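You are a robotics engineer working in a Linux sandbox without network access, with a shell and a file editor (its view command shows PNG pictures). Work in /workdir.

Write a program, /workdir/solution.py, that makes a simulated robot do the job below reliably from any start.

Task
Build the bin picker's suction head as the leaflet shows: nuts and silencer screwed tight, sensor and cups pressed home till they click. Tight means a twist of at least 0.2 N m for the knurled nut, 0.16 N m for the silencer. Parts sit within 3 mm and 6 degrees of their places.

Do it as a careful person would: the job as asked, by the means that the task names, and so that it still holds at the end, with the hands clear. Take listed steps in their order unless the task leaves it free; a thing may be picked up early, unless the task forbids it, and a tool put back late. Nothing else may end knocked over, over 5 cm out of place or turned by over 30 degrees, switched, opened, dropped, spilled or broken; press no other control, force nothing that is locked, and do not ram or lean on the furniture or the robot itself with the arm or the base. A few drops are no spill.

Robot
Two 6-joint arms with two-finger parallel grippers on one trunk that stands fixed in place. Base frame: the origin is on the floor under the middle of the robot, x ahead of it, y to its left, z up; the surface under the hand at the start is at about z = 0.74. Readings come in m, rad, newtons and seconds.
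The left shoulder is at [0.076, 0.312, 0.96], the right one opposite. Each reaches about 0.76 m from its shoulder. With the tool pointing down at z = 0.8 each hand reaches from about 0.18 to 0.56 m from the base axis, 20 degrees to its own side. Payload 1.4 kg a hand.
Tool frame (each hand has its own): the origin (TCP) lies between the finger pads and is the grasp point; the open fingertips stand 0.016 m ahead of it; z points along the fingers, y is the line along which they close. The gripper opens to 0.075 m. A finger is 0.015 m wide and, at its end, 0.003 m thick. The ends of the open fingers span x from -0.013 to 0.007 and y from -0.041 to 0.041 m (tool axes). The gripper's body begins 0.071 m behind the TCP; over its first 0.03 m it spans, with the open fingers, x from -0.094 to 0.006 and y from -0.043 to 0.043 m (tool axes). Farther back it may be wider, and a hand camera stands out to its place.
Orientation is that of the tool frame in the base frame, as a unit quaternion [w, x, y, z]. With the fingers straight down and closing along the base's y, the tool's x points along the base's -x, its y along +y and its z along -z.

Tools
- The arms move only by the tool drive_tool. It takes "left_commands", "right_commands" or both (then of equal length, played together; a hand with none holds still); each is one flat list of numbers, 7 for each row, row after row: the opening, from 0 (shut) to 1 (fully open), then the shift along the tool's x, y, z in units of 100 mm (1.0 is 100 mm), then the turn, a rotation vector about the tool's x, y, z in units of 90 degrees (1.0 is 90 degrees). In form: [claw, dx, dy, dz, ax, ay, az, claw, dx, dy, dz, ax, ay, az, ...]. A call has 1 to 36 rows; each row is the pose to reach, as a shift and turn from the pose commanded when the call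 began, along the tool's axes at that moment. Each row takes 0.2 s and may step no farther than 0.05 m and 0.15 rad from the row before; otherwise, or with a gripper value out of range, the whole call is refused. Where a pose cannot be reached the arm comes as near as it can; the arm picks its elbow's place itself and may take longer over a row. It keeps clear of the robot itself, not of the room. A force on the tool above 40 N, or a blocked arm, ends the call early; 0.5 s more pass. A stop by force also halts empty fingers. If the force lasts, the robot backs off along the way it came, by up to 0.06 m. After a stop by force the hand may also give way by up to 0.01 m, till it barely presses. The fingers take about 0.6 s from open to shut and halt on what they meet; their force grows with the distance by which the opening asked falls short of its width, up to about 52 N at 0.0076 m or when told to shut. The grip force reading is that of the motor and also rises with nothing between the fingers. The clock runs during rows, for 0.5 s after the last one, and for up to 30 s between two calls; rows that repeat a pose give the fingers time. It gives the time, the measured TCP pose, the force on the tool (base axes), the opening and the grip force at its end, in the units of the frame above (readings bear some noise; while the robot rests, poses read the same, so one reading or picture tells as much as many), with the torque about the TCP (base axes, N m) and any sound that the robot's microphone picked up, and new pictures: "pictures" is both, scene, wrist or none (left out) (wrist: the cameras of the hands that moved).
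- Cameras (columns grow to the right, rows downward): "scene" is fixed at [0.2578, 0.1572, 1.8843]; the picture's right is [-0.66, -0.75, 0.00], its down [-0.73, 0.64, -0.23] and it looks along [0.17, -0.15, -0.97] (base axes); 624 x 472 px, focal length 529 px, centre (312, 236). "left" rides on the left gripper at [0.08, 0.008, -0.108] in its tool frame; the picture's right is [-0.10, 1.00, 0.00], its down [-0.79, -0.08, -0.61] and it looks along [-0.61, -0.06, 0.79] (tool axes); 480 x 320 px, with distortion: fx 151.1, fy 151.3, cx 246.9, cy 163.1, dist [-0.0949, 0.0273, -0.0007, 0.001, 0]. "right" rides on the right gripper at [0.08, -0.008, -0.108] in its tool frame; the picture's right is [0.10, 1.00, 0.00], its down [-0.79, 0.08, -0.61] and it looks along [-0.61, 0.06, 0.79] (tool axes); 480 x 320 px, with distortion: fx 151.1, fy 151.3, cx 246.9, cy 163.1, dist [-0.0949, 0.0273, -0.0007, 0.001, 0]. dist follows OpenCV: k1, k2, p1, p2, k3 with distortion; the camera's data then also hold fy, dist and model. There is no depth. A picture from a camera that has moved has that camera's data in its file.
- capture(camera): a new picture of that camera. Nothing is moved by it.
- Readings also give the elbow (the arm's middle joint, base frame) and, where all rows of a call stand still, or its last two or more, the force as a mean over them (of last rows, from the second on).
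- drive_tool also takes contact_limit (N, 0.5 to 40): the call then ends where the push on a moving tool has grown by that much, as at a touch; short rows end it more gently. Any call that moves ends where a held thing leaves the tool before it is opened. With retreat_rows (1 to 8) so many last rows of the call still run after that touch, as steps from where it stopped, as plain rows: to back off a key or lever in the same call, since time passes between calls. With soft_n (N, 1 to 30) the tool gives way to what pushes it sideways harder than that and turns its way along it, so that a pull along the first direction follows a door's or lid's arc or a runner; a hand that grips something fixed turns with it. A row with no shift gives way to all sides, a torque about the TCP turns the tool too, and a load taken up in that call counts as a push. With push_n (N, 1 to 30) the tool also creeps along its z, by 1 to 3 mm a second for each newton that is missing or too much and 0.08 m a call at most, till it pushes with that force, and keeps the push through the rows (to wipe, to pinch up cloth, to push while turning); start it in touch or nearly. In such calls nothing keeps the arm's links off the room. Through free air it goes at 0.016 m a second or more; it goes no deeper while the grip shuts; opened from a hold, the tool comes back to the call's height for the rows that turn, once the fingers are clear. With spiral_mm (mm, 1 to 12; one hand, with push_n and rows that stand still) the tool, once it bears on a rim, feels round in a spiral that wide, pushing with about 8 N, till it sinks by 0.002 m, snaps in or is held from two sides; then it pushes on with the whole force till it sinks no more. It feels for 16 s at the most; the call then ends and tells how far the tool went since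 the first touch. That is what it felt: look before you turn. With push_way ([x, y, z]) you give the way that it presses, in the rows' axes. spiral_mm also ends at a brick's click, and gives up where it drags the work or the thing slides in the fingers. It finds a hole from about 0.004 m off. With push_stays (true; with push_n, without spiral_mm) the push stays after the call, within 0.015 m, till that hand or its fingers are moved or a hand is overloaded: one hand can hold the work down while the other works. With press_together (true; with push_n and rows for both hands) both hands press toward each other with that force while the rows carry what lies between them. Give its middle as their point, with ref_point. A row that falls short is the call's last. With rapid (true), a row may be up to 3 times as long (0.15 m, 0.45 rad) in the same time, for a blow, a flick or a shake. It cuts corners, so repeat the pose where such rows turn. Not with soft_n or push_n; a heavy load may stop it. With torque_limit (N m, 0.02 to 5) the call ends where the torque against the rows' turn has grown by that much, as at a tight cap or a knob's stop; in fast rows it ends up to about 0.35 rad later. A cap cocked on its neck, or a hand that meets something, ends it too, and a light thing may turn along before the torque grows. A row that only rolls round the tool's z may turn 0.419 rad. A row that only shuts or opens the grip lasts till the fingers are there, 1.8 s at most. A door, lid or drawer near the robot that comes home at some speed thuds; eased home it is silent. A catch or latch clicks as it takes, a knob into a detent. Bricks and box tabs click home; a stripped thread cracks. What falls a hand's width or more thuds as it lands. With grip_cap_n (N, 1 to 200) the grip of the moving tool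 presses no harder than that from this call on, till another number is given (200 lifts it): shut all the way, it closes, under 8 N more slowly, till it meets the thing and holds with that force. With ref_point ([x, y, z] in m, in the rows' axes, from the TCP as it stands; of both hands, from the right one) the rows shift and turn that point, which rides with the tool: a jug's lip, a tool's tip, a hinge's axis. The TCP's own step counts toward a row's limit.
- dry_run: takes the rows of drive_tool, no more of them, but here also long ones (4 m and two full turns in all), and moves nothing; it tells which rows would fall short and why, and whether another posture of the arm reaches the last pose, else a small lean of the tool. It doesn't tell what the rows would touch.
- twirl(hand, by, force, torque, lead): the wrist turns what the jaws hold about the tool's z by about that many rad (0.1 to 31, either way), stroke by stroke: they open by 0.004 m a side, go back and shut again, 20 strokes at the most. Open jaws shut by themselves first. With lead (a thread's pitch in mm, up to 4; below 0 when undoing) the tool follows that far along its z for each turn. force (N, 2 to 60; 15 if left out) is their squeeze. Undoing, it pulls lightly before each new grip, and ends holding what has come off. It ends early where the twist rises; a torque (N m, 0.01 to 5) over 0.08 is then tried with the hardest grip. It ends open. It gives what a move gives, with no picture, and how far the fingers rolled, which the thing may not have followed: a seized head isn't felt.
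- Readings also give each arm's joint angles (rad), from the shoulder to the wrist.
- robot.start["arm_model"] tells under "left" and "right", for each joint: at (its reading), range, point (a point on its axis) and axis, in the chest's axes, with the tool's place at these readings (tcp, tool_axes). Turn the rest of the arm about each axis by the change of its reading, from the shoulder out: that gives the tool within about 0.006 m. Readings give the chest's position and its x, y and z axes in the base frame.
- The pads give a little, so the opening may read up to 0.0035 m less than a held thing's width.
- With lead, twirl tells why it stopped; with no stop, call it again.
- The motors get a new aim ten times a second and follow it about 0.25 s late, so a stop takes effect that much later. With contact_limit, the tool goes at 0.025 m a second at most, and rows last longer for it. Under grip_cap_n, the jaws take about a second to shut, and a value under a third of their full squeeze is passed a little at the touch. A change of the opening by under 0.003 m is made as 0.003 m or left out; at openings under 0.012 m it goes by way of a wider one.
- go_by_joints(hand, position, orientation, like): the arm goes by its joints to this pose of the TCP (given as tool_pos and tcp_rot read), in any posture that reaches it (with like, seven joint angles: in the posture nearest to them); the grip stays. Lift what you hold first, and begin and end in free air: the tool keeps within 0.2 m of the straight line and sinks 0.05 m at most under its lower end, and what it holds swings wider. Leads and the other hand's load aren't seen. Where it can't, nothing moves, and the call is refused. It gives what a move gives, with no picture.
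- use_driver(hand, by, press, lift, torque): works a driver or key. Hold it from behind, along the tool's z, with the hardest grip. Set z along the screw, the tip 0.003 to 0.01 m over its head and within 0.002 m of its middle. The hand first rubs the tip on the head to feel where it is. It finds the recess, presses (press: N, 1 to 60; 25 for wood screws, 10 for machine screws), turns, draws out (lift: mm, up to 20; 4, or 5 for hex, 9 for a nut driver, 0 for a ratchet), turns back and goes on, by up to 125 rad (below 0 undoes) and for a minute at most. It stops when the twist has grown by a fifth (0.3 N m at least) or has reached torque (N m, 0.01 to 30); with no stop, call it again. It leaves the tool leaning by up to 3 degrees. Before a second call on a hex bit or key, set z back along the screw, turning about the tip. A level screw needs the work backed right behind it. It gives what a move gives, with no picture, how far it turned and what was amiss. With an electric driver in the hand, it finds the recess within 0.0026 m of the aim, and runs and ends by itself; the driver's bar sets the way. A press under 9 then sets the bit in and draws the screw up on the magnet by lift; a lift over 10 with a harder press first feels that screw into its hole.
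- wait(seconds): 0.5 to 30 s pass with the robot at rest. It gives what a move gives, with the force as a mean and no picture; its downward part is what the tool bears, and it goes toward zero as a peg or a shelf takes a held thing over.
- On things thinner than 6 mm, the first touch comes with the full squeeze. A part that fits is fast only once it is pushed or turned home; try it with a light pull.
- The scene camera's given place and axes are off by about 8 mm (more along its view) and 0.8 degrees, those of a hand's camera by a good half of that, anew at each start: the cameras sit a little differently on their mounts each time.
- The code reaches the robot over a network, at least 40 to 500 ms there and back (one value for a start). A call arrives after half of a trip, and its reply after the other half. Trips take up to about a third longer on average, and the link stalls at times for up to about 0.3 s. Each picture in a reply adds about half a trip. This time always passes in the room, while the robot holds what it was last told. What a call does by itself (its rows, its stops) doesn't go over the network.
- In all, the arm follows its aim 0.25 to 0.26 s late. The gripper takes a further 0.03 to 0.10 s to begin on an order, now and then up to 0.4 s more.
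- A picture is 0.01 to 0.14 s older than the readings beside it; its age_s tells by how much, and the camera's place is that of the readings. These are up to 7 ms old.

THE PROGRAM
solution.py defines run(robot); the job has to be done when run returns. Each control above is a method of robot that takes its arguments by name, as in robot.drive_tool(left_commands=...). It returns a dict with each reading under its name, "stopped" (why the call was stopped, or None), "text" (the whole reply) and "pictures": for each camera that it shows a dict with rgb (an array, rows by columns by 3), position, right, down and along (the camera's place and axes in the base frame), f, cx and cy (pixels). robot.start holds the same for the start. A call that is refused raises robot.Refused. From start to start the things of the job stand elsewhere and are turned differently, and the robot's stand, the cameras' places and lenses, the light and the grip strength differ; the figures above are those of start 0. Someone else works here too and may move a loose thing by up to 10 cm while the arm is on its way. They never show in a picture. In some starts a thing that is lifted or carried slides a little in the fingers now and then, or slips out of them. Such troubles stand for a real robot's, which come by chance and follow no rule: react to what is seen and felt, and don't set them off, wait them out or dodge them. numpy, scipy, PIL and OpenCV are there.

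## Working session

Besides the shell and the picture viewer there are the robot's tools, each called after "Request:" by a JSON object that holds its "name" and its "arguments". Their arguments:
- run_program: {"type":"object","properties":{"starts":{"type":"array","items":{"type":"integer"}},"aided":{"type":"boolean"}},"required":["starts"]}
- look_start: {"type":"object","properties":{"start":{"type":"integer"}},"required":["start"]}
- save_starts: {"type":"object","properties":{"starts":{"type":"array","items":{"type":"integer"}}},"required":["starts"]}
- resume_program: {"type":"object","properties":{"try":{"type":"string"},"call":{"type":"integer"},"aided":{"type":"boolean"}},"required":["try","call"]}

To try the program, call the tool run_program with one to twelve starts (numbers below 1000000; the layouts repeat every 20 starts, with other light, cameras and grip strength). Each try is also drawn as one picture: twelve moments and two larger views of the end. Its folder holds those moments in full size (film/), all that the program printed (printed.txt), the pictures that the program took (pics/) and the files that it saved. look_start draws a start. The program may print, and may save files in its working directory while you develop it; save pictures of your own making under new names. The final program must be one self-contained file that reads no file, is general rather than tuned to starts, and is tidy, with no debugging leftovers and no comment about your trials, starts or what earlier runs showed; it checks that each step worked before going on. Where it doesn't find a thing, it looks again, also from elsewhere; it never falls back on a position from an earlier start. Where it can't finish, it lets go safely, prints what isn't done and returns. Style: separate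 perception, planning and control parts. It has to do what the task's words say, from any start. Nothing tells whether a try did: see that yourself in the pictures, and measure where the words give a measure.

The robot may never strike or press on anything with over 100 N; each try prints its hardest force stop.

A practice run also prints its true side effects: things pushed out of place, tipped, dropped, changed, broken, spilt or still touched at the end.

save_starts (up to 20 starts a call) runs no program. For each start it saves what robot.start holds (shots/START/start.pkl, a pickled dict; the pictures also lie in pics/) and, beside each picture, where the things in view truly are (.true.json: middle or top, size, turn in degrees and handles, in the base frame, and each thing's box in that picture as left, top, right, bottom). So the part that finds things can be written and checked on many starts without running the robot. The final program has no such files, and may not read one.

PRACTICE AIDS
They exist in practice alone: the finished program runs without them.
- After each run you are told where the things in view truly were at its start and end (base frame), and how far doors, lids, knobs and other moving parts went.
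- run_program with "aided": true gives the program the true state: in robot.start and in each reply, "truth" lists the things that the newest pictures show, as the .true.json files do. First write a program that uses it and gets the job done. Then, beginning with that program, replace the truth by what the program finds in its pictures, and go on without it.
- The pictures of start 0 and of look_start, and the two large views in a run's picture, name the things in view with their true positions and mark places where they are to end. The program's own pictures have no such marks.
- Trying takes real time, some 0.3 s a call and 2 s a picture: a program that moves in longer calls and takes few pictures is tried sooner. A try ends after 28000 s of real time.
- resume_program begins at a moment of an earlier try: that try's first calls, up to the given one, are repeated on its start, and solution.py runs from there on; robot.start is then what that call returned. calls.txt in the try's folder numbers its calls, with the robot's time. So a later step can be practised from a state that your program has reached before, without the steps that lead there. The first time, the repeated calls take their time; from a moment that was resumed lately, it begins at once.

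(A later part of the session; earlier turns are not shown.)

Request:
{"name": "run_program", "arguments": {"starts": [132,133,134,135,136,137,138,139,140,141,142,144], "aided": true}}

```text
start 132: the program ran to its end; ended at 1215 s after 379 calls; force stops 0; side effects: none; picture: runs/046_start132/film.png
truly, at the start (base frame, m): filter cartridge middle [0.476, -0.18, 0.757], turned -90.0 degrees; filter cartridge middle [0.476, -0.264, 0.757], turned -90.0 degrees; filter cartridge middle [0.476, -0.306, 0.757], turned -90.0 degrees; filter cartridge middle [0.476, -0.39, 0.757], turned -90.0 degrees; ejector nozzle middle [0.476, -0.222, 0.764], turned -90.0 degrees; gasket middle [0.581, -0.305, 0.756], turned -90.0 degrees; cup plate middle [0.581, 0.405, 0.769], turned -90.0 degrees; knurled nut middle [0.448, 0.014, 0.748], turned -95.0 degrees; knurled nut middle [0.496, 0.086, 0.748], turned -124.0 degrees; silencer middle [0.372, -0.026, 0.758], turned -105.0 degrees; proximity sensor middle [0.476, -0.348, 0.766], turned -90.0 degrees; large suction cup middle [0.476, 0.478, 0.763], turned -90.0 degrees; small suction cup middle [0.476, 0.416, 0.763], turned -90.0 degrees; small suction cup middle [0.476, 0.292, 0.763], turned -90.0 degrees; large suction cup middle [0.476, 0.354, 0.763], turned -90.0 degrees
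truly, at the end (base frame, m): gasket middle [0.566, 0.05, 0.806], turned -90.0 degrees; cup plate middle [0.565, 0.051, 0.823], turned -90.0 degrees; knurled nut middle [0.566, -0.054, 0.832], turned -134.0 degrees; knurled nut middle [0.566, 0.154, 0.832], turned -157.0 degrees; silencer middle [0.566, 0.21, 0.822], turned -69.0 degrees; proximity sensor middle [0.566, -0.11, 0.81], turned -63.0 degrees; large suction cup middle [0.565, 0.111, 0.845], turned -155.0 degrees; small suction cup middle [0.565, 0.071, 0.845], turned -141.0 degrees; small suction cup middle [0.566, 0.031, 0.845], turned -118.0 degrees; large suction cup middle [0.566, -0.009, 0.845], turned -149.0 degrees
[379] The suction head is built.

start 133: the program ran to its end; ended at 1146 s after 370 calls; force stops 0; side effects: none; picture: runs/046_start133/film.png
truly, at the start (base frame, m): filter cartridge middle [0.476, -0.18, 0.757], turned -90.0 degrees; filter cartridge middle [0.476, -0.264, 0.757], turned -90.0 degrees; filter cartridge middle [0.476, -0.306, 0.757], turned -90.0 degrees; filter cartridge middle [0.476, -0.39, 0.757], turned -90.0 degrees; ejector nozzle middle [0.476, -0.222, 0.764], turned -90.0 degrees; gasket middle [0.581, -0.305, 0.756], turned -90.0 degrees; cup plate middle [0.581, 0.405, 0.769], turned -90.0 degrees; knurled nut middle [0.452, 0.097, 0.748], turned -59.0 degrees; knurled nut middle [0.456, 0.222, 0.748], turned -84.0 degrees; silencer middle [0.486, -0.025, 0.758], turned -120.0 degrees; proximity sensor middle [0.476, -0.348, 0.766], turned -90.0 degrees; large suction cup middle [0.476, 0.478, 0.763], turned -90.0 degrees; small suction cup middle [0.476, 0.416, 0.763], turned -90.0 degrees; small suction cup middle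 [0.476, 0.292, 0.763], turned -90.0 degrees; large suction cup middle [0.476, 0.354, 0.763], turned -90.0 degrees
truly, at the end (base frame, m): gasket middle [0.566, 0.05, 0.806], turned -90.0 degrees; cup plate middle [0.566, 0.05, 0.823], turned -90.0 degrees; knurled nut middle [0.566, -0.054, 0.832], turned -105.0 degrees; knurled nut middle [0.566, 0.154, 0.832], turned -113.0 degrees; silencer middle [0.566, 0.21, 0.822], turned -93.0 degrees; proximity sensor middle [0.566, -0.11, 0.81], turned -63.0 degrees; large suction cup middle [0.566, 0.11, 0.845], turned -155.0 degrees; small suction cup middle [0.566, 0.07, 0.845], turned -141.0 degrees; small suction cup middle [0.566, 0.03, 0.845], turned -117.0 degrees; large suction cup middle [0.566, -0.01, 0.845], turned -149.0 degrees
[172] Trying again, as the nut is not where it was.
[370] The suction head is built.

start 134: the program ran to its end; ended at 1488 s after 470 calls; force stops 0; side effects: none; picture: runs/046_start134/film.png
truly, at the start (base frame, m): filter cartridge middle [0.476, -0.18, 0.757], turned -90.0 degrees; filter cartridge middle [0.476, -0.264, 0.757], turned -90.0 degrees; filter cartridge middle [0.476, -0.306, 0.757], turned -90.0 degrees; filter cartridge middle [0.476, -0.39, 0.757], turned -90.0 degrees; ejector nozzle middle [0.476, -0.222, 0.764], turned -90.0 degrees; gasket middle [0.581, -0.305, 0.756], turned -90.0 degrees; cup plate middle [0.581, 0.405, 0.769], turned -90.0 degrees; knurled nut middle [0.482, 0.136, 0.748], turned -57.0 degrees; knurled nut middle [0.464, 0.083, 0.748], turned -113.0 degrees; silencer middle [0.503, -0.117, 0.758], turned -115.0 degrees; proximity sensor middle [0.476, -0.348, 0.766], turned -90.0 degrees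; large suction cup middle [0.476, 0.478, 0.763], turned -90.0 degrees; small suction cup middle [0.476, 0.416, 0.763], turned -90.0 degrees; small suction cup middle [0.476, 0.292, 0.763], turned -90.0 degrees; large suction cup middle [0.476, 0.354, 0.763], turned -90.0 degrees
truly, at the end (base frame, m): gasket middle [0.565, 0.05, 0.806], turned -90.0 degrees; cup plate middle [0.566, 0.05, 0.823], turned -90.0 degrees; knurled nut middle [0.566, 0.154, 0.832], turned -76.0 degrees; knurled nut middle [0.566, -0.054, 0.832], turned -159.0 degrees; silencer middle [0.566, 0.21, 0.822], turned -82.0 degrees; proximity sensor middle [0.566, -0.11, 0.81], turned -62.0 degrees; large suction cup middle [0.566, 0.11, 0.845], turned -78.0 degrees; small suction cup middle [0.566, 0.07, 0.845], turned -141.0 degrees; small suction cup middle [0.566, 0.03, 0.845], turned -117.0 degrees; large suction cup middle [0.566, -0.01, 0.845], turned -149.0 degrees
[25] Trying again, as the jaws closed to 32 mm on the filter.
[31] Trying again, as the jaws closed to 28 mm on the filter.
[35] Trying again, as the jaws closed to 28 mm on the filter.
[42] Trying again, as the jaws closed to 32 mm on the filter.
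[49] Trying again, as the jaws closed to 0 mm on the filter.
[54] Trying again, as the left arm was stopped: stopped in row 1 (left hand): the held thing left the tool; the commanded pose is now the measured one.
[56] Trying again, as the filter is not where it was.
[422] Trying again, as the large cup is not where it was.
[470] The suction head is built.

start 135: the program ran to its end; ended at 1161 s after 394 calls; force stops 0; side effects: none; picture: runs/046_start135/film.png
truly, at the start (base frame, m): filter cartridge middle [0.476, -0.18, 0.757], turned -90.0 degrees; filter cartridge middle [0.476, -0.264, 0.757], turned -90.0 degrees; filter cartridge middle [0.476, -0.306, 0.757], turned -90.0 degrees; filter cartridge middle [0.476, -0.39, 0.757], turned -90.0 degrees; ejector nozzle middle [0.476, -0.222, 0.764], turned -90.0 degrees; gasket middle [0.581, -0.305, 0.756], turned -90.0 degrees; cup plate middle [0.581, 0.405, 0.769], turned -90.0 degrees; knurled nut middle [0.501, 0.071, 0.748], turned -74.0 degrees; knurled nut middle [0.447, 0.198, 0.748], turned -97.0 degrees; silencer middle [0.409, 0.03, 0.758], turned -78.0 degrees; proximity sensor middle [0.476, -0.348, 0.766], turned -90.0 degrees; large suction cup middle [0.476, 0.478, 0.763], turned -90.0 degrees; small suction cup middle [0.476, 0.416, 0.763], turned -90.0 degrees; small suction cup middle [0.476, 0.292, 0.763], turned -90.0 degrees; large suction cup middle [0.476, 0.354, 0.763], turned -90.0 degrees
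truly, at the end (base frame, m): gasket middle [0.566, 0.05, 0.806], turned -90.0 degrees; cup plate middle [0.566, 0.05, 0.823], turned -90.0 degrees; knurled nut middle [0.566, -0.054, 0.832], turned -84.0 degrees; knurled nut middle [0.566, 0.154, 0.832], turned -115.0 degrees; silencer middle [0.566, 0.21, 0.822], turned -49.0 degrees; proximity sensor middle [0.566, -0.11, 0.81], turned -63.0 degrees; large suction cup middle [0.566, 0.11, 0.845], turned -154.0 degrees; small suction cup middle [0.566, 0.07, 0.845], turned -141.0 degrees; small suction cup middle [0.566, 0.03, 0.845], turned -117.0 degrees; large suction cup middle [0.566, -0.01, 0.845], turned -149.0 degrees
[394] The suction head is built.

start 136: the program ran to its end; ended at 1449 s after 448 calls; force stops 0; side effects: none; picture: runs/046_start136/film.png
truly, at the start (base frame, m): filter cartridge middle [0.526, -0.23, 0.757], turned -90.0 degrees; filter cartridge middle [0.526, -0.314, 0.757], turned -90.0 degrees; filter cartridge middle [0.526, -0.356, 0.757], turned -90.0 degrees; filter cartridge middle [0.526, -0.44, 0.757], turned -90.0 degrees; ejector nozzle middle [0.526, -0.272, 0.764], turned -90.0 degrees; gasket middle [0.631, -0.355, 0.756], turned -90.0 degrees; cup plate middle [0.631, 0.355, 0.769], turned -90.0 degrees; knurled nut middle [0.477, 0.108, 0.748], turned -96.0 degrees; knurled nut middle [0.497, 0.057, 0.748], turned -103.0 degrees; silencer middle [0.57, -0.175, 0.758], turned -108.0 degrees; proximity sensor middle [0.526, -0.398, 0.766], turned -90.0 degrees; large suction cup middle [0.526, 0.428, 0.763], turned -90.0 degrees; small suction cup middle [0.526, 0.366, 0.763], turned -90.0 degrees; small suction cup middle [0.526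, 0.242, 0.763], turned -90.0 degrees; large suction cup middle [0.526, 0.304, 0.763], turned -90.0 degrees
truly, at the end (base frame, m): gasket middle [0.616, -0.001, 0.806], turned -90.0 degrees; cup plate middle [0.616, 0.0, 0.823], turned -90.0 degrees; knurled nut middle [0.616, 0.104, 0.832], turned -114.0 degrees; knurled nut middle [0.616, -0.104, 0.832], turned -149.0 degrees; silencer middle [0.616, 0.16, 0.822], turned -53.0 degrees; proximity sensor middle [0.616, -0.16, 0.81], turned -64.0 degrees; large suction cup middle [0.526, 0.428, 0.763], turned -90.0 degrees; small suction cup middle [0.616, 0.02, 0.845], turned -135.0 degrees; small suction cup middle [0.616, -0.02, 0.845], turned -113.0 degrees; large suction cup middle [0.616, -0.06, 0.845], turned -144.0 degrees
[420] Trying again, as the large cup is not where it was.
[423] Trying again, as the large cup is not where it was.
[426] Trying again, as the large cup is not where it was.
[429] Trying again, as the large cup is not where it was.
[432] Trying again, as the large cup is not where it was.
[435] Trying again, as the large cup is not where it was.
[438] Trying again, as the large cup is not where it was.
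[441] Trying again, as the large cup is not where it was.
[444] Trying again, as the large cup is not where it was.
[447] Stopped, as the large cup is not where it was.
[448] Not done: large cup at 60 mm along the manifold

start 137: the program ran to its end; ended at 1149 s after 367 calls; force stops 0; side effects: none; picture: runs/046_start137/film.png
truly, at the start (base frame, m): filter cartridge middle [0.476, -0.18, 0.757], turned -90.0 degrees; filter cartridge middle [0.476, -0.264, 0.757], turned -90.0 degrees; filter cartridge middle [0.476, -0.306, 0.757], turned -90.0 degrees; filter cartridge middle [0.477, -0.391, 0.757], turned -88.0 degrees; ejector nozzle middle [0.476, -0.222, 0.764], turned -90.0 degrees; gasket middle [0.581, -0.305, 0.756], turned -90.0 degrees; cup plate middle [0.581, 0.405, 0.769], turned -90.0 degrees; knurled nut middle [0.424, 0.041, 0.748], turned -118.0 degrees; knurled nut middle [0.394, 0.109, 0.748], turned -112.0 degrees; silencer middle [0.51, -0.122, 0.758], turned -65.0 degrees; proximity sensor middle [0.476, -0.348, 0.766], turned -90.0 degrees; large suction cup middle [0.476, 0.478, 0.763], turned -90.0 degrees; small suction cup middle [0.476, 0.416, 0.763], turned -90.0 degrees; small suction cup middle [0.476, 0.292, 0.763], turned -90.0 degrees; large suction cup middle [0.476, 0.354, 0.763], turned -90.0 degrees
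truly, at the end (base frame, m): gasket middle [0.565, 0.049, 0.806], turned -90.0 degrees; cup plate middle [0.565, 0.049, 0.823], turned -90.0 degrees; knurled nut middle [0.566, -0.054, 0.832], turned -158.0 degrees; knurled nut middle [0.566, 0.154, 0.832], turned -118.0 degrees; silencer middle [0.566, 0.21, 0.822], turned -42.0 degrees; proximity sensor middle [0.566, -0.11, 0.81], turned -62.0 degrees; large suction cup middle [0.565, 0.109, 0.845], turned -154.0 degrees; small suction cup middle [0.565, 0.069, 0.845], turned -141.0 degrees; small suction cup middle [0.565, 0.029, 0.845], turned -117.0 degrees; large suction cup middle [0.565, -0.011, 0.845], turned -149.0 degrees
[367] The suction head is built.

start 138: the program ran to its end; ended at 1177 s after 366 calls; force stops 0; side effects: none; picture: runs/046_start138/film.png
truly, at the start (base frame, m): filter cartridge middle [0.476, -0.18, 0.757], turned -90.0 degrees; filter cartridge middle [0.476, -0.264, 0.757], turned -90.0 degrees; filter cartridge middle [0.476, -0.306, 0.757], turned -90.0 degrees; filter cartridge middle [0.476, -0.39, 0.757], turned -90.0 degrees; ejector nozzle middle [0.476, -0.222, 0.764], turned -90.0 degrees; gasket middle [0.581, -0.305, 0.756], turned -90.0 degrees; cup plate middle [0.581, 0.405, 0.769], turned -90.0 degrees; knurled nut middle [0.483, 0.067, 0.748], turned -110.0 degrees; knurled nut middle [0.428, 0.202, 0.748], turned -63.0 degrees; silencer middle [0.422, -0.085, 0.758], turned -72.0 degrees; proximity sensor middle [0.476, -0.348, 0.766], turned -90.0 degrees; large suction cup middle [0.476, 0.478, 0.763], turned -90.0 degrees; small suction cup middle [0.476, 0.416, 0.763], turned -90.0 degrees; small suction cup middle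 [0.476, 0.292, 0.763], turned -90.0 degrees; large suction cup middle [0.476, 0.354, 0.763], turned -90.0 degrees
truly, at the end (base frame, m): gasket middle [0.565, 0.05, 0.806], turned -90.0 degrees; cup plate middle [0.565, 0.049, 0.823], turned -90.0 degrees; knurled nut middle [0.566, -0.054, 0.832], turned -146.0 degrees; knurled nut middle [0.566, 0.154, 0.832], turned -86.0 degrees; silencer middle [0.566, 0.21, 0.822], turned -36.0 degrees; proximity sensor middle [0.566, -0.11, 0.81], turned -63.0 degrees; large suction cup middle [0.565, 0.109, 0.845], turned -154.0 degrees; small suction cup middle [0.565, 0.069, 0.845], turned -141.0 degrees; small suction cup middle [0.565, 0.029, 0.845], turned -116.0 degrees; large suction cup middle [0.565, -0.011, 0.845], turned -148.0 degrees
[366] The suction head is built.

start 139: the program ran to its end; ended at 1134 s after 375 calls; force stops 0; side effects: none; picture: runs/046_start139/film.png
truly, at the start (base frame, m): filter cartridge middle [0.476, -0.18, 0.757], turned -90.0 degrees; filter cartridge middle [0.476, -0.264, 0.757], turned -90.0 degrees; filter cartridge middle [0.476, -0.306, 0.757], turned -90.0 degrees; filter cartridge middle [0.476, -0.39, 0.757], turned -90.0 degrees; ejector nozzle middle [0.476, -0.222, 0.764], turned -90.0 degrees; gasket middle [0.585, -0.306, 0.756], turned -92.0 degrees; cup plate middle [0.581, 0.405, 0.769], turned -90.0 degrees; knurled nut middle [0.46, 0.082, 0.748], turned -99.0 degrees; knurled nut middle [0.387, 0.125, 0.748], turned -98.0 degrees; silencer middle [0.441, -0.091, 0.758], turned -114.0 degrees; proximity sensor middle [0.476, -0.348, 0.766], turned -90.0 degrees; large suction cup middle [0.476, 0.478, 0.763],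 turned -90.0 degrees; small suction cup middle [0.476, 0.416, 0.763], turned -90.0 degrees; small suction cup middle [0.476, 0.292, 0.763], turned -90.0 degrees; large suction cup middle [0.476, 0.354, 0.763], turned -90.0 degrees
truly, at the end (base frame, m): gasket middle [0.565, 0.049, 0.806], turned -90.0 degrees; cup plate middle [0.566, 0.049, 0.823], turned -90.0 degrees; knurled nut middle [0.566, -0.054, 0.832], turned -141.0 degrees; knurled nut middle [0.566, 0.154, 0.832], turned -109.0 degrees; silencer middle [0.566, 0.21, 0.822], turned -79.0 degrees; proximity sensor middle [0.566, -0.11, 0.81], turned -62.0 degrees; large suction cup middle [0.566, 0.109, 0.845], turned -154.0 degrees; small suction cup middle [0.566, 0.069, 0.845], turned -141.0 degrees; small suction cup middle [0.566, 0.029, 0.845], turned -117.0 degrees; large suction cup middle [0.566, -0.011, 0.845], turned -149.0 degrees
[375] The suction head is built.

start 140: the program ran to its end; ended at 1124 s after 375 calls; force stops 0; side effects: none; picture: runs/046_start140/film.png
truly, at the start (base frame, m): filter cartridge middle [0.476, -0.18, 0.757], turned -90.0 degrees; filter cartridge middle [0.476, -0.264, 0.757], turned -90.0 degrees; filter cartridge middle [0.476, -0.306, 0.757], turned -90.0 degrees; filter cartridge middle [0.476, -0.39, 0.757], turned -90.0 degrees; ejector nozzle middle [0.476, -0.222, 0.764], turned -90.0 degrees; gasket middle [0.581, -0.305, 0.756], turned -90.0 degrees; cup plate middle [0.581, 0.405, 0.769], turned -90.0 degrees; knurled nut middle [0.474, 0.149, 0.748], turned -90.0 degrees; knurled nut middle [0.425, 0.202, 0.748], turned -63.0 degrees; silencer middle [0.431, -0.02, 0.758], turned -59.0 degrees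; proximity sensor middle [0.476, -0.348, 0.766], turned -90.0 degrees; large suction cup middle [0.476, 0.478, 0.763], turned -90.0 degrees; small suction cup middle [0.476, 0.416, 0.763], turned -90.0 degrees; small suction cup middle [0.476, 0.292, 0.763], turned -90.0 degrees; large suction cup middle [0.476, 0.354, 0.763], turned -90.0 degrees
truly, at the end (base frame, m): gasket middle [0.566, 0.05, 0.806], turned -90.0 degrees; cup plate middle [0.566, 0.049, 0.823], turned -90.0 degrees; knurled nut middle [0.566, -0.054, 0.832], turned -132.0 degrees; knurled nut middle [0.566, 0.154, 0.832], turned -91.0 degrees; silencer middle [0.566, 0.21, 0.822], turned -24.0 degrees; proximity sensor middle [0.566, -0.11, 0.81], turned -63.0 degrees; large suction cup middle [0.566, 0.109, 0.845], turned -154.0 degrees; small suction cup middle [0.566, 0.069, 0.845], turned -141.0 degrees; small suction cup middle [0.566, 0.029, 0.845], turned -118.0 degrees; large suction cup middle [0.566, -0.011, 0.845], turned -150.0 degrees
[375] The suction head is built.

start 141: the program ran to its end; ended at 1253 s after 376 calls; force stops 0; side effects: none; picture: runs/046_start141/film.png
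truly, at the start (base frame, m): filter cartridge middle [0.476, -0.18, 0.757], turned -90.0 degrees; filter cartridge middle [0.476, -0.264, 0.757], turned -90.0 degrees; filter cartridge middle [0.476, -0.306, 0.757], turned -90.0 degrees; filter cartridge middle [0.476, -0.39, 0.757], turned -90.0 degrees; ejector nozzle middle [0.476, -0.222, 0.764], turned -90.0 degrees; gasket middle [0.581, -0.305, 0.756], turned -90.0 degrees; cup plate middle [0.581, 0.405, 0.769], turned -90.0 degrees; knurled nut middle [0.405, 0.077, 0.748], turned -57.0 degrees; knurled nut middle [0.473, 0.224, 0.748], turned -53.0 degrees; silencer middle [0.372, -0.047, 0.758], turned -90.0 degrees; proximity sensor middle [0.476, -0.348, 0.766], turned -90.0 degrees; large suction cup middle [0.476, 0.478, 0.763], turned -90.0 degrees; small suction cup middle [0.476, 0.416, 0.763], turned -90.0 degrees; small suction cup middle [0.476, 0.292, 0.763], turned -90.0 degrees; large suction cup middle [0.476, 0.354, 0.763], turned -90.0 degrees
truly, at the end (base frame, m): gasket middle [0.565, 0.05, 0.806], turned -90.0 degrees; cup plate middle [0.566, 0.049, 0.823], turned -90.0 degrees; knurled nut middle [0.566, -0.054, 0.832], turned -103.0 degrees; knurled nut middle [0.566, 0.154, 0.832], turned -83.0 degrees; silencer middle [0.566, 0.21, 0.822], turned -52.0 degrees; proximity sensor middle [0.566, -0.11, 0.81], turned -62.0 degrees; large suction cup middle [0.566, 0.109, 0.845], turned -154.0 degrees; small suction cup middle [0.566, 0.069, 0.845], turned -139.0 degrees; small suction cup middle [0.566, 0.029, 0.845], turned -116.0 degrees; large suction cup middle [0.566, -0.011, 0.845], turned -148.0 degrees
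[376] The suction head is built.

start 142: the program ran to its end; ended at 1148 s after 399 calls; force stops 0; side effects: none; picture: runs/046_start142/film.png
truly, at the start (base frame, m): filter cartridge middle [0.476, -0.18, 0.757], turned -90.0 degrees; filter cartridge middle [0.476, -0.264, 0.757], turned -90.0 degrees; filter cartridge middle [0.476, -0.306, 0.757], turned -90.0 degrees; filter cartridge middle [0.476, -0.39, 0.757], turned -90.0 degrees; ejector nozzle middle [0.476, -0.222, 0.764], turned -90.0 degrees; gasket middle [0.581, -0.305, 0.756], turned -90.0 degrees; cup plate middle [0.581, 0.405, 0.769], turned -90.0 degrees; knurled nut middle [0.438, 0.041, 0.748], turned -125.0 degrees; knurled nut middle [0.501, 0.127, 0.748], turned -125.0 degrees; silencer middle [0.492, -0.056, 0.758], turned -105.0 degrees; proximity sensor middle [0.476, -0.348, 0.766], turned -90.0 degrees; large suction cup middle [0.476, 0.478, 0.763], turned -90.0 degrees; small suction cup middle [0.476, 0.416, 0.763], turned -90.0 degrees; small suction cup middle [0.476, 0.292, 0.763], turned -90.0 degrees; large suction cup middle [0.476, 0.354, 0.763], turned -90.0 degrees
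truly, at the end (base frame, m): gasket middle [0.566, 0.05, 0.806], turned -90.0 degrees; cup plate middle [0.566, 0.05, 0.823], turned -90.0 degrees; knurled nut middle [0.566, -0.054, 0.832], turned -167.0 degrees; knurled nut middle [0.566, 0.154, 0.832], turned -153.0 degrees; silencer middle [0.566, 0.21, 0.822], turned -73.0 degrees; proximity sensor middle [0.566, -0.11, 0.81], turned -63.0 degrees; large suction cup middle [0.566, 0.11, 0.845], turned -154.0 degrees; small suction cup middle [0.566, 0.07, 0.845], turned -140.0 degrees; small suction cup middle [0.566, 0.03, 0.845], turned -117.0 degrees; large suction cup middle [0.566, -0.01, 0.845], turned -149.0 degrees
[399] The suction head is built.

start 144: the program ran to its end; ended at 1261 s after 380 calls; force stops 0; side effects: none; picture: runs/046_start144/film.png
truly, at the start (base frame, m): filter cartridge middle [0.476, -0.18, 0.757], turned -90.0 degrees; filter cartridge middle [0.476, -0.264, 0.757], turned -90.0 degrees; filter cartridge middle [0.476, -0.306, 0.757], turned -90.0 degrees; filter cartridge middle [0.476, -0.391, 0.757], turned -93.0 degrees; ejector nozzle middle [0.476, -0.222, 0.764], turned -90.0 degrees; gasket middle [0.581, -0.305, 0.756], turned -90.0 degrees; cup plate middle [0.581, 0.405, 0.769], turned -90.0 degrees; knurled nut middle [0.457, 0.08, 0.748], turned -65.0 degrees; knurled nut middle [0.43, 0.186, 0.748], turned -112.0 degrees; silencer middle [0.503, -0.053, 0.758], turned -94.0 degrees; proximity sensor middle [0.476, -0.348, 0.766], turned -90.0 degrees; large suction cup middle [0.476, 0.478, 0.763], turned -90.0 degrees; small suction cup middle [0.476, 0.416, 0.763], turned -90.0 degrees; small suction cup middle [0.476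, 0.292, 0.763], turned -90.0 degrees; large suction cup middle [0.476, 0.354, 0.763], turned -90.0 degrees
truly, at the end (base frame, m): gasket middle [0.566, 0.05, 0.806], turned -90.0 degrees; cup plate middle [0.566, 0.05, 0.823], turned -90.0 degrees; knurled nut middle [0.566, -0.054, 0.832], turned -110.0 degrees; knurled nut middle [0.566, 0.154, 0.832], turned -136.0 degrees; silencer middle [0.566, 0.21, 0.822], turned -66.0 degrees; proximity sensor middle [0.566, -0.11, 0.81], turned -63.0 degrees; large suction cup middle [0.566, 0.11, 0.845], turned -154.0 degrees; small suction cup middle [0.566, 0.07, 0.845], turned -141.0 degrees; small suction cup middle [0.566, 0.03, 0.845], turned -117.0 degrees; large suction cup middle [0.566, -0.01, 0.845], turned -149.0 degrees
[380] The suction head is built.
```

```bash
cd /workdir; sed -n "/fit ('large cup', 60)/,+24p" runs/046_start136/dev.txt | cut -c1-220; echo; awk '/fit \(.filter., 60\)/{f=1} f{print; n++} n>75{exit}' runs/046_start134/dev.txt | cut -c1-220
```

```text
######## fit ('large cup', 60) call 419 t=1322 cpu=68 real=1985
---- pick large cup [529.8 429.1 746.0] l c=2.3 ln=42 h=15>[-43]
[420] l move q=-1.00 sur=[0.0 0.0 0.0] large cup:-1.00 w=48.6 F=[-0.3 -1.2 0.3] Mz=-0.01 off=[-0.1 0.1 -1.0] [0.0 -0.0 -0.0] TRUE=[526 428 763] 0/-90 e-t=[-1.1 0.9 0.0]
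[420] l move q=-1.00 sur=[0.0 0.0 0.0] large cup:-1.00 w=48.6 F=[-0.3 -1.2 0.3] Mz=-0.01 off=[-0.1 0.1 -1.0] [0.0 -0.0 -0.0] TRUE=[526 428 763] 0/-90 e-t=[-1.1 0.9 0.0]
!!!! [420] Trying again, as the large cup is not where it was.
######## recover (array([529.8, 429.1, 746.0]),) call 420 t=1328 cpu=70 real=1993
[421] l move q=-1.00 sur=[0.0 0.0 0.0]  w=74.7 F=[-1.4 -0.3 -0.8] Mz=0.00 off=[1.5 -1.1 2.8] [-0.2 -0.4 0.0]
[422] l move q=0.95 sur=[-0.3 -0.0 1.8]  w=74.7 F=[1.6 1.2 0.3] Mz=0.02 off=[1.4 -0.2 2.9] [-0.9 -0.5 0.2]
######## fit ('large cup', 60) call 422 t=1335 cpu=70 real=2001
---- pick large cup [529.6 428.8 746.0] l c=2.3 ln=42 h=15>[-43]
[423] l move q=-1.00 sur=[0.0 0.0 0.0] large cup:-1.00 w=49.6 F=[-0.8 0.9 0.7] Mz=0.00 off=[-0.1 0.7 -0.7] [-0.0 0.3 0.1] TRUE=[526 428 763] 0/-90 e-t=[-1.3 0.6 0.0]
[423] l move q=-1.00 sur=[0.0 0.0 0.0] large cup:-1.00 w=49.6 F=[-0.8 0.9 0.7] Mz=0.00 off=[-0.1 0.7 -0.7] [-0.0 0.3 0.1] TRUE=[526 428 763] 0/-90 e-t=[-1.3 0.6 0.0]
!!!! [423] Trying again, as the large cup is not where it was.
######## recover (array([529.6, 428.8, 746.0]),) call 423 t=1341 cpu=72 real=2009
[424] l move q=-1.00 sur=[0.0 0.0 0.0]  w=74.5 F=[-2.3 -0.2 -0.3] Mz=0.02 off=[-0.1 -0.3 1.7] [0.1 -0.4 0.2]
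[425] l move q=0.98 sur=[1.5 -0.4 0.6]  w=74.5 F=[0.2 -0.8 0.0] Mz=0.03 off=[1.9 -0.9 0.6] [-0.2 0.3 -0.3]
######## fit ('large cup', 60) call 425 t=1347 cpu=73 real=2017
---- pick large cup [529.5 428.9 746.0] l c=2.3 ln=42 h=15>[-43]
[426] l move q=-1.00 sur=[0.0 0.0 0.0] large cup:-1.00 w=49.6 F=[0.3 1.1 2.0] Mz=-0.02 off=[-0.6 0.8 -1.5] [0.2 0.1 -0.0] TRUE=[526 428 763] 0/-90 e-t=[-1.5 0.7 0.0]
[426] l move q=-1.00 sur=[0.0 0.0 0.0] large cup:-1.00 w=49.6 F=[0.3 1.1 2.0] Mz=-0.02 off=[-0.6 0.8 -1.5] [0.2 0.1 -0.0] TRUE=[526 428 763] 0/-90 e-t=[-1.5 0.7 0.0]
!!!! [426] Trying again, as the large cup is not where it was.
######## recover (array([529.5, 428.9, 746.0]),) call 426 t=1354 cpu=74 real=2025
[427] l move q=-1.00 sur=[0.0 0.0 0.0]  w=74.5 F=[-1.7 -0.3 -1.3] Mz=0.03 off=[0.1 -0.3 1.9] [-0.1 -0.0 -0.0]
[428] l move q=0.96 sur=[0.7 -0.9 -0.0]  w=74.5 F=[-0.6 -0.4 0.1] Mz=0.06 off=[0.8 -1.7 0.1] [-0.1 0.1 -0.2]
######## fit ('large cup', 60) call 428 t=1360 cpu=75 real=2035
######## fit ('large cup', 60) call 431 t=1373 cpu=78 real=2052
---- pick large cup [529.9 428.6 746.0] l c=2.3 ln=42 h=15>[-43]
[432] l move q=-1.00 sur=[0.0 0.0 0.0] large cup:-1.00 w=50.0 F=[0.1 0.4 0.7] Mz=-0.02 off=[-0.7 0.3 -1.5] [-0.1 0.1 0.0] TRUE=[526 428 763] 0/-90 e-t=[-1.1 0.4 0.0]
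[432] l move q=-1.00 sur=[0.0 0.0 0.0] large cup:-1.00 w=50.0 F=[0.1 0.4 0.7] Mz=-0.02 off=[-0.7 0.3 -1.5] [-0.1 0.1 0.0] TRUE=[526 428 763] 0/-90 e-t=[-1.1 0.4 0.0]
!!!! [432] Trying again, as the large cup is not where it was.
######## recover (array([529.9, 428.6, 746.0]),) call 432 t=1380 cpu=79 real=2060
[433] l move q=-1.00 sur=[0.0 0.0 0.0]  w=75.0 F=[0.2 0.5 -0.4] Mz=0.02 off=[0.1 -0.6 1.0] [-0.1 -0.3 -0.1]
[434] l move q=0.96 sur=[-0.2 0.6 0.3]  w=75.0 F=[0.6 -0.2 0.5] Mz=0.07 off=[0.9 0.8 1.1] [0.0 0.1 0.4]
######## fit ('large cup', 60) call 434 t=1386 cpu=80 real=2068
---- pick large cup [529.9 428.8 746.0] l c=2.3 ln=42 h=15>[-43]
[435] l move q=-1.00 sur=[0.0 0.0 0.0] large cup:-1.00 w=50.0 F=[2.8 0.4 1.8] Mz=0.00 off=[-1.3 0.3 -2.6] [-0.0 0.2 -0.2] TRUE=[526 428 763] 0/-90 e-t=[-1.1 0.6 0.0]
[435] l move q=-1.00 sur=[0.0 0.0 0.0] large cup:-1.00 w=50.0 F=[2.8 0.4 1.8] Mz=0.00 off=[-1.3 0.3 -2.6] [-0.0 0.2 -0.2] TRUE=[526 428 763] 0/-90 e-t=[-1.1 0.6 0.0]
!!!! [435] Trying again, as the large cup is not where it was.
######## recover (array([529.9, 428.8, 746.0]),) call 435 t=1393 cpu=82 real=2076
[436] l move q=-1.00 sur=[0.0 0.0 0.0]  w=75.0 F=[-1.3 0.2 -0.7] Mz=0.02 off=[0.4 0.1 2.6] [0.1 -0.5 0.1]
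[437] l move q=0.97 sur=[0.0 -0.1 0.1]  w=75.0 F=[-1.1 0.2 0.2] Mz=0.00 off=[-0.4 -0.7 0.7] [0.1 -0.2 -0.0]
######## fit ('large cup', 60) call 437 t=1399 cpu=83 real=2084
---- pick large cup [529.8 428.9 746.0] l c=2.3 ln=42 h=15>[-43]
[438] l move q=-1.00 sur=[0.0 0.0 0.0] large cup:-1.00 w=48.1 F=[0.2 -0.1 0.9] Mz=0.00 off=[-1.2 0.1 -2.6] [-0.1 0.3 0.0] TRUE=[526 428 763] 0/-90 e-t=[-1.2 0.7 0.0]
[438] l move q=-1.00 sur=[0.0 0.0 0.0] large cup:-1.00 w=48.1 F=[0.2 -0.1 0.9] Mz=0.00 off=[-1.2 0.1 -2.6] [-0.1 0.3 0.0] TRUE=[526 428 763] 0/-90 e-t=[-1.2 0.7 0.0]
!!!! [438] Trying again, as the large cup is not where it was.
######## recover (array([529.8, 428.9, 746.0]),) call 438 t=1406 cpu=84 real=2092
[439] l move q=-1.00 sur=[0.0 0.0 0.0]  w=75.0 F=[-1.9 -0.4 -1.0] Mz=0.00 off=[0.0 -0.2 1.8] [0.1 -0.1 0.1]
[440] l move q=0.97 sur=[0.0 -0.1 -0.0]  w=75.0 F=[3.4 1.4 2.7] Mz=0.04 off=[0.8 0.1 -0.0] [0.0 0.1 0.1]
######## fit ('large cup', 60) call 440 t=1412 cpu=85 real=2100
######## fit ('large cup', 60) call 443 t=1426 cpu=88 real=2118
---- pick large cup [529.7 428.7 746.0] l c=2.3 ln=42 h=15>[-43]
[444] l move q=-1.00 sur=[0.0 0.0 0.0] large cup:-1.00 w=47.9 F=[-0.4 1.4 1.4] Mz=-0.04 off=[-1.6 0.3 -2.6] [-0.1 0.3 0.0] TRUE=[526 428 763] 0/-90 e-t=[-1.3 0.5 0.0]
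[444] l move q=-1.00 sur=[0.0 0.0 0.0] large cup:-1.00 w=47.9 F=[-0.4 1.4 1.4] Mz=-0.04 off=[-1.6 0.3 -2.6] [-0.1 0.3 0.0] TRUE=[526 428 763] 0/-90 e-t=[-1.3 0.5 0.0]
!!!! [444] Trying again, as the large cup is not where it was.
######## recover (array([529.7, 428.7, 746.0]),) call 444 t=1432 cpu=89 real=2125
[445] l move q=-1.00 sur=[0.0 0.0 0.0]  w=74.9 F=[-0.6 -0.5 0.4] Mz=-0.02 off=[-0.0 -0.2 1.3] [0.2 -0.3 0.1]
[446] l move q=0.97 sur=[0.3 -0.7 -0.3]  w=74.9 F=[0.4 0.8 -0.3] Mz=0.03 off=[0.2 -1.1 0.3] [0.2 -0.1 0.1]
######## fit ('large cup', 60) call 446 t=1439 cpu=90 real=2133
---- pick large cup [529.8 428.9 746.0] l c=2.3 ln=42 h=15>[-43]
[447] l move q=-1.00 sur=[0.0 0.0 0.0] large cup:-1.00 w=47.9 F=[-0.1 -0.3 1.5] Mz=-0.01 off=[-1.7 -0.1 -1.2] [-0.0 0.3 -0.4] TRUE=[526 428 763] 0/-90 e-t=[-1.2 0.7 0.0]
[447] l move q=-1.00 sur=[0.0 0.0 0.0] large cup:-1.00 w=47.9 F=[-0.1 -0.3 1.5] Mz=-0.01 off=[-1.7 -0.1 -1.2] [-0.0 0.3 -0.4] TRUE=[526 428 763] 0/-90 e-t=[-1.2 0.7 0.0]
!!!! [447] Stopped, as the large cup is not where it was.
[448] l move w=47.9 F=[-0.8 -0.2 -1.2] Mz=0.02 off=[-0.4 -0.2 0.5] [0.1 -0.1 0.2]
!!!! [448] Not done: large cup at 60 mm along the manifold
######## end call 448 t=1449 cpu=92 real=2146

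######## fit ('filter', 60) call 19 t=70 cpu=20 real=136
---- pick filter [457.1 476.5 740.0] l c=5.9 ln=45 h=14>[-20]
[20] l move q=1.00 sur=[-0.7 -0.8 -1.5] filter:0.45 w=31.5 F=[0.2 -0.4 1.1] Mz=0.00 off=[-2.0 -1.9 -2.8] [-0.7 0.0 0.1] TRUE=[ 476 -180  757] 0/-90 e-t=[-17.9 654.7 -3.9]
[20] l move q=1.00 sur=[-0.0 0.0 0.1] filter:0.44 w=31.5 F=[0.2 -0.4 1.1] Mz=0.00 off=[-2.1 -1.8 -2.8] [-0.7 0.0 0.0] TRUE=[ 476 -180  757] 0/-90 e-t=[-17.4 655.0 -4.1]
[21] l settle q=0.99 sur=[1.1 -0.6 0.7] filter:0.34 w=31.5 F=[-2.1 -1.2 3.2] Mz=-0.01 off=[6.7 1.6 8.5] [0.3 -1.8 -0.4] TRUE=[ 476 -180  757] 0/-90 e-t=[-17.4 655.0 -4.0]
[22] l settle q=1.00 sur=[1.5 -0.9 -1.1] filter:0.39 w=27.4 F=[-0.1 -0.2 1.1] Mz=0.01 off=[6.6 0.9 4.1] [0.4 -1.8 -0.2] TRUE=[ 476 -180  757] 0/-90 e-t=[-17.4 655.0 -4.0]
[23] l settle q=0.99 sur=[-0.1 -0.7 -0.1] filter:0.33 w=31.2 F=[0.9 -0.1 -1.1] Mz=0.03 off=[2.2 0.5 0.8] [0.3 -0.6 0.1] TRUE=[ 476 -180  757] 0/-90 e-t=[-17.4 655.0 -4.0]
[24] l settle q=1.00 sur=[-0.6 -0.6 0.2] filter:0.39 w=31.2 F=[0.6 -1.1 -1.1] Mz=0.01 off=[1.8 -0.1 1.0] [0.3 -0.4 0.3] TRUE=[ 476 -180  757] 0/-90 e-t=[-17.4 655.0 -4.0]
[25] l pick q=0.99 sur=[0.7 0.5 -0.2] filter:0.43 w=31.5 F=[0.6 -0.2 0.4] Mz=0.05 TRUE=[ 476 -180  757] 0/-90 e-t=[-17.5 654.9 -4.9]
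!!!! [25] Trying again, as the jaws closed to 32 mm on the filter.
######## recover (None,) call 25 t=86 cpu=23 real=159
######## fit ('filter', 60) call 26 t=90 cpu=23 real=162
---- pick filter [457.7 477.5 740.0] l c=9.0 ln=54 h=14>[-20]
[27] l move q=0.97 sur=[-1.6 -1.6 0.4] filter:0.34 w=30.8 F=[0.0 0.6 0.8] Mz=-0.01 off=[-5.3 -3.5 -3.1] [-0.3 1.5 0.1] TRUE=[ 476 -180  757] 0/-90 e-t=[-17.5 654.9 -4.0]
[27] l move q=0.97 sur=[-0.1 -0.1 0.0] filter:0.33 w=30.8 F=[0.0 0.6 0.8] Mz=-0.01 off=[-5.4 -3.6 -3.1] [-0.3 1.5 0.1] TRUE=[ 476 -180  757] 0/-90 e-t=[-17.5 654.9 -4.0]
[28] l settle q=0.88 sur=[-0.0 0.5 -0.2] filter:0.28 w=31.2 F=[-0.1 -0.7 3.6] Mz=0.00 off=[0.1 0.6 -2.3] [-0.1 0.1 -0.2] TRUE=[ 476 -180  757] 0/-90 e-t=[-17.5 654.9 -4.0]
[29] l settle q=0.93 sur=[-0.8 1.2 -0.5] filter:0.19 w=30.8 F=[0.8 2.1 -2.2] Mz=-0.03 off=[-4.4 -0.5 -2.6] [-0.3 0.9 0.3] TRUE=[ 476 -180  757] 0/-90 e-t=[-17.5 654.9 -4.0]
[30] l settle q=0.93 sur=[0.6 -0.4 0.1] filter:0.17 w=31.2 F=[-0.1 -0.8 -0.2] Mz=0.04 off=[-0.7 -0.8 -0.7] [-0.2 0.5 -0.2] TRUE=[ 476 -180  757] 0/-90 e-t=[-17.5 654.9 -4.0]
[31] l pick q=0.94 sur=[-0.4 0.8 -0.5] filter:0.14 w=28.1 F=[-0.9 -0.4 1.5] Mz=-0.10 TRUE=[ 476 -180  757] 0/-90 e-t=[-17.5 654.9 -4.0]
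!!!! [31] Trying again, as the jaws closed to 28 mm on the filter.
######## recover (None,) call 31 t=102 cpu=27 real=181
######## fit ('filter', 60) call 32 t=106 cpu=27 real=184
---- pick filter [457.7 477.5 740.0] l c=9.0 ln=54 h=14>[-20]
[33] l move q=0.99 sur=[-0.2 -1.2 0.6] filter:0.39 w=32.7 F=[-0.5 0.1 1.1] Mz=0.01 off=[-1.3 -2.6 -2.0] [-0.2 0.8 -0.1] TRUE=[ 476 -180  757] 0/-90 e-t=[-17.5 654.9 -4.0]
[33] l move q=0.99 sur=[-0.2 -0.1 0.0] filter:0.39 w=32.7 F=[-0.5 0.1 1.1] Mz=0.01 off=[-1.5 -2.7 -1.9] [-0.2 0.7 -0.1] TRUE=[ 476 -180  757] 0/-90 e-t=[-17.5 654.9 -4.0]
[34] l settle q=0.96 sur=[0.1 -0.5 0.0] filter:0.11 w=32.7 F=[-0.5 -1.2 1.1] Mz=0.00 off=[-0.7 -1.0 -0.6] [-0.1 0.4 0.2] TRUE=[ 476 -180  757] 0/-90 e-t=[-17.5 654.9 -4.0]
[35] l pick q=0.96 sur=[-0.2 1.3 -0.1] filter:0.22 w=28.1 F=[-0.8 -0.7 2.0] Mz=-0.03 TRUE=[ 476 -180  757] 0/-90 e-t=[-17.5 654.9 -4.0]
!!!! [35] Trying again, as the jaws closed to 28 mm on the filter.
######## recover (None,) call 35 t=115 cpu=30 real=197
######## fit ('filter', 60) call 36 t=118 cpu=30 real=200
---- pick filter [457.7 477.5 740.0] l c=9.0 ln=54 h=14>[-20]
[37] l move q=1.00 sur=[-0.8 0.2 0.3] filter:0.38 w=30.8 F=[-0.4 -0.1 1.9] Mz=-0.01 off=[-2.2 -0.4 -0.1] [-0.1 0.3 0.3] TRUE=[ 476 -180  757] 0/-90 e-t=[-17.5 654.9 -4.0]
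[37] l move q=1.00 sur=[0.0 0.0 -0.0] filter:0.41 w=30.8 F=[-0.4 -0.1 1.9] Mz=-0.01 off=[-2.2 -0.4 -0.1] [-0.1 0.3 0.3] TRUE=[ 476 -180  757] 0/-90 e-t=[-18.2 655.3 -4.0]
[38] l settle q=1.00 sur=[0.5 -0.4 0.2] filter:0.26 w=30.8 F=[-3.0 -1.7 4.4] Mz=0.02 off=[4.9 0.9 7.9] [0.4 -1.4 -0.3] TRUE=[ 476 -180  757] 0/-90 e-t=[-18.2 655.3 -4.0]
[39] l settle q=0.97 sur=[0.3 -0.5 0.0] filter:0.24 w=30.8 F=[-1.0 -0.3 2.6] Mz=0.02 off=[5.2 0.9 6.7] [0.6 -1.5 -0.3] TRUE=[ 476 -180  757] 0/-90 e-t=[-18.2 655.3 -4.0]
[40] l settle q=0.97 sur=[0.7 -0.5 0.1] filter:0.28 w=30.8 F=[-1.4 -1.5 4.0] Mz=0.01 off=[5.3 1.0 6.3] [0.4 -1.6 -0.5] TRUE=[ 476 -180  757] 0/-90 e-t=[-18.2 655.3 -4.0]
[41] l settle q=0.95 sur=[1.0 0.4 -0.2] filter:0.21 w=30.8 F=[-0.9 0.4 2.9] Mz=-0.01 off=[5.9 1.7 5.3] [0.3 -1.5 -0.7] TRUE=[ 476 -180  757] 0/-90 e-t=[-18.2 655.3 -4.0]
[42] l pick q=0.97 sur=[-0.1 0.3 0.1] filter:0.21 w=31.5 F=[-1.4 -0.8 2.7] Mz=-0.01 TRUE=[ 476 -180  757] 0/-90 e-t=[-18.2 655.3 -4.0]
!!!! [42] Trying again, as the jaws closed to 32 mm on the filter.
######## recover (None,) call 42 t=132 cpu=34 real=222
######## fit ('filter', 60) call 43 t=135 cpu=34 real=225
---- pick filter [457.0 477.9 740.0] l c=6.7 ln=42 h=4>[-20]
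[44] l move q=0.99 sur=[-0.2 0.5 -0.1] filter:0.34 w=30.4 F=[-4.4 -2.7 1.9] Mz=-0.03 off=[-7.3 -2.6 -9.1] [-0.5 1.7 0.7] TRUE=[ 476 -180  757] 0/-90 e-t=[-18.2 655.3 -4.0]
[44] l move q=0.99 sur=[0.1 0.1 -0.0] filter:0.41 w=30.4 F=[-4.4 -2.7 1.9] Mz=-0.03 off=[-7.2 -2.6 -9.2] [-0.5 1.7 0.6] TRUE=[ 476 -180  757] 0/-90 e-t=[-18.4 656.6 -3.9]
[45] l settle q=0.99 sur=[-0.6 -0.5 -0.0] filter:0.35 w=30.4 F=[0.4 -0.2 1.1] Mz=0.01 off=[-4.0 -1.1 -4.4] [-0.1 1.2 0.9] TRUE=[ 476 -180  757] 0/-90 e-t=[-18.4 656.6 -4.0]
[46] l settle q=1.00 sur=[-0.6 0.0 -0.2] filter:0.50 w=30.4 F=[0.2 -0.7 -0.6] Mz=0.01 off=[-2.4 -0.2 -2.4] [-0.2 0.9 0.2] TRUE=[ 476 -180  757] 0/-90 e-t=[-18.5 657.1 -3.9]
[47] l settle q=1.00 sur=[0.3 0.2 -0.2] filter:0.47 w=30.4 F=[0.8 -0.4 -0.8] Mz=-0.01 off=[-1.5 -0.7 -2.3] [-0.2 0.6 0.1] TRUE=[ 476 -180  757] 0/-90 e-t=[-18.5 657.5 -3.9]
[48] l settle q=1.00 sur=[0.1 -0.6 0.0] filter:0.39 w=30.4 F=[0.5 -0.4 0.0] Mz=0.05 off=[-0.6 -0.5 -1.7] [-0.1 0.2 0.1] TRUE=[ 476 -180  757] 0/-90 e-t=[-18.5 657.5 -4.0]
[49] l pick q=1.00 sur=[0.0 1.3 0.0] filter:0.45 w=0.0 F=[-0.1 0.2 -0.1] Mz=0.02 TRUE=[ 476 -180  757] 0/-90 e-t=[-18.5 657.6 -3.8]
!!!! [49] Trying again, as the jaws closed to 0 mm on the filter.
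######## recover (None,) call 49 t=148 cpu=36 real=241
######## fit ('filter', 60) call 50 t=150 cpu=36 real=244
---- pick filter [456.7 480.1 740.0] l c=6.7 ln=42 h=4>[-20]
[51] l move q=1.00 sur=[-0.5 0.3 0.5] filter:0.42 w=31.2 F=[-2.7 -1.8 2.6] Mz=0.06 off=[-3.8 1.1 -2.8] [-0.2 0.3 0.4] TRUE=[ 476 -180  757] 0/-90 e-t=[-18.3 658.0 -3.9]
[51] l move q=1.00 sur=[-0.1 -0.0 0.1] filter:0.43 w=31.2 F=[-2.7 -1.8 2.6] Mz=0.06 off=[-3.9 1.0 -2.8] [-0.2 0.4 0.5] TRUE=[ 476 -180  757] 0/-90 e-t=[-18.0 658.1 -4.0]
[52] l settle q=1.00 sur=[-0.3 -0.1 0.4] filter:0.57 w=31.2 F=[-0.5 0.7 0.6] Mz=-0.01 off=[-2.0 -1.0 -2.7] [-0.2 0.5 0.1] TRUE=[ 476 -180  757] 0/-90 e-t=[-18.1 658.2 -4.2]
[53] l settle q=1.00 sur=[0.1 -0.4 -0.5] filter:0.42 w=31.2 F=[0.2 0.6 -0.5] Mz=0.01 off=[-0.1 -0.5 -1.2] [-0.1 0.2 -0.2] TRUE=[ 476 -180  757] 0/-90 e-t=[-18.1 658.2 -4.0]
[54] l pick w=0.0 F=[-0.2 0.3 0.8] Mz=-0.01 STOP stopped in row 1 (left hand): the held thing left the tool; the commanded pose is now the measured one
      TEXT ['stopped in row 1 (left hand): the held thing left the tool; the commanded pose is now the measured one']
!!!! [54] Trying again, as the left arm was stopped: stopped in row 1 (left hand): the held thing left the tool; the commanded pose is now the measured one.
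######## recover (None,) call 54 t=160 cpu=37 real=257
######## fit ('filter', 60) call 55 t=162 cpu=37 real=260
---- pick filter [457.1 480.7 740.0] l c=7.1 ln=42 h=-6>[-20]
[56] l move q=1.00 sur=[1.1 -0.7 -0.0] filter:0.31 w=31.2 F=[0.6 -0.5 1.2] Mz=0.08 off=[1.1 -0.7 8.1] [-0.1 -0.2 -0.1] TRUE=[ 476 -180  757] 0/-90 e-t=[-18.1 658.2 -4.0]
[56] l move q=1.00 sur=[0.1 -0.1 -0.0] filter:0.26 w=31.2 F=[0.6 -0.5 1.2] Mz=0.08 off=[1.1 -0.8 8.1] [-0.1 -0.2 -0.1] TRUE=[ 476 -180  757] 0/-90 e-t=[-18.1 658.2 -4.0]
!!!! [56] Trying again, as the filter is not where it was.
######## recover (array([457.1, 480.7, 740.0]),) call 56 t=166 cpu=38 real=264
[57] l move q=1.00 sur=[1.5 -0.4 2.5]  w=74.9 F=[2.1 0.8 1.1] Mz=-0.01 off=[2.6 0.4 5.5] [0.3 0.0 -0.7]
[58] l move q=1.00 sur=[-0.3 0.7 1.8]  w=74.9 F=[1.3 0.8 0.2] Mz=0.03 off=[1.7 0.6 5.2] [-0.2 0.3 0.5]
[59] l move q=0.93 sur=[0.6 -0.6 1.0]  w=74.9 F=[-0.1 0.4 0.4] Mz=-0.02 off=[-0.1 -0.8 -0.3] [0.6 0.1 -0.3]
[60] l move q=0.99 sur=[0.5 -0.9 1.0]  w=74.9 F=[0.6 -0.4 0.2] Mz=0.01 off=[0.3 -0.5 2.3] [0.1 0.3 0.2]
[61] l move q=0.95 sur=[0.7 1.0 -0.6]  w=74.9 F=[-1.0 0.0 -0.6] Mz=-0.02 off=[-0.6 -0.1 -0.8] [0.1 -0.3 -0.1]
[62] l move q=0.93 sur=[3.2 2.3 -0.8]  w=74.9 F=[-2.6 0.6 -1.0] Mz=0.00 off=[3.3 2.9 1.2] [0.3 -0.2 0.1]
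######## fit ('filter', 60) call 62 t=194 cpu=49 real=299
---- pick filter [477.2 -179.2 744.0] l c=2.1 ln=42 h=-49>[-20]
[63] l move q=0.97 sur=[2.6 -0.1 -3.3] filter:0.97 w=30.8 F=[-0.3 0.5 1.4] Mz=0.00 off=[1.9 -1.8 -1.0] [0.2 -0.8 -0.0] TRUE=[ 476 -180  757] 0/-90 e-t=[-0.1 -1.9 -0.1]
```

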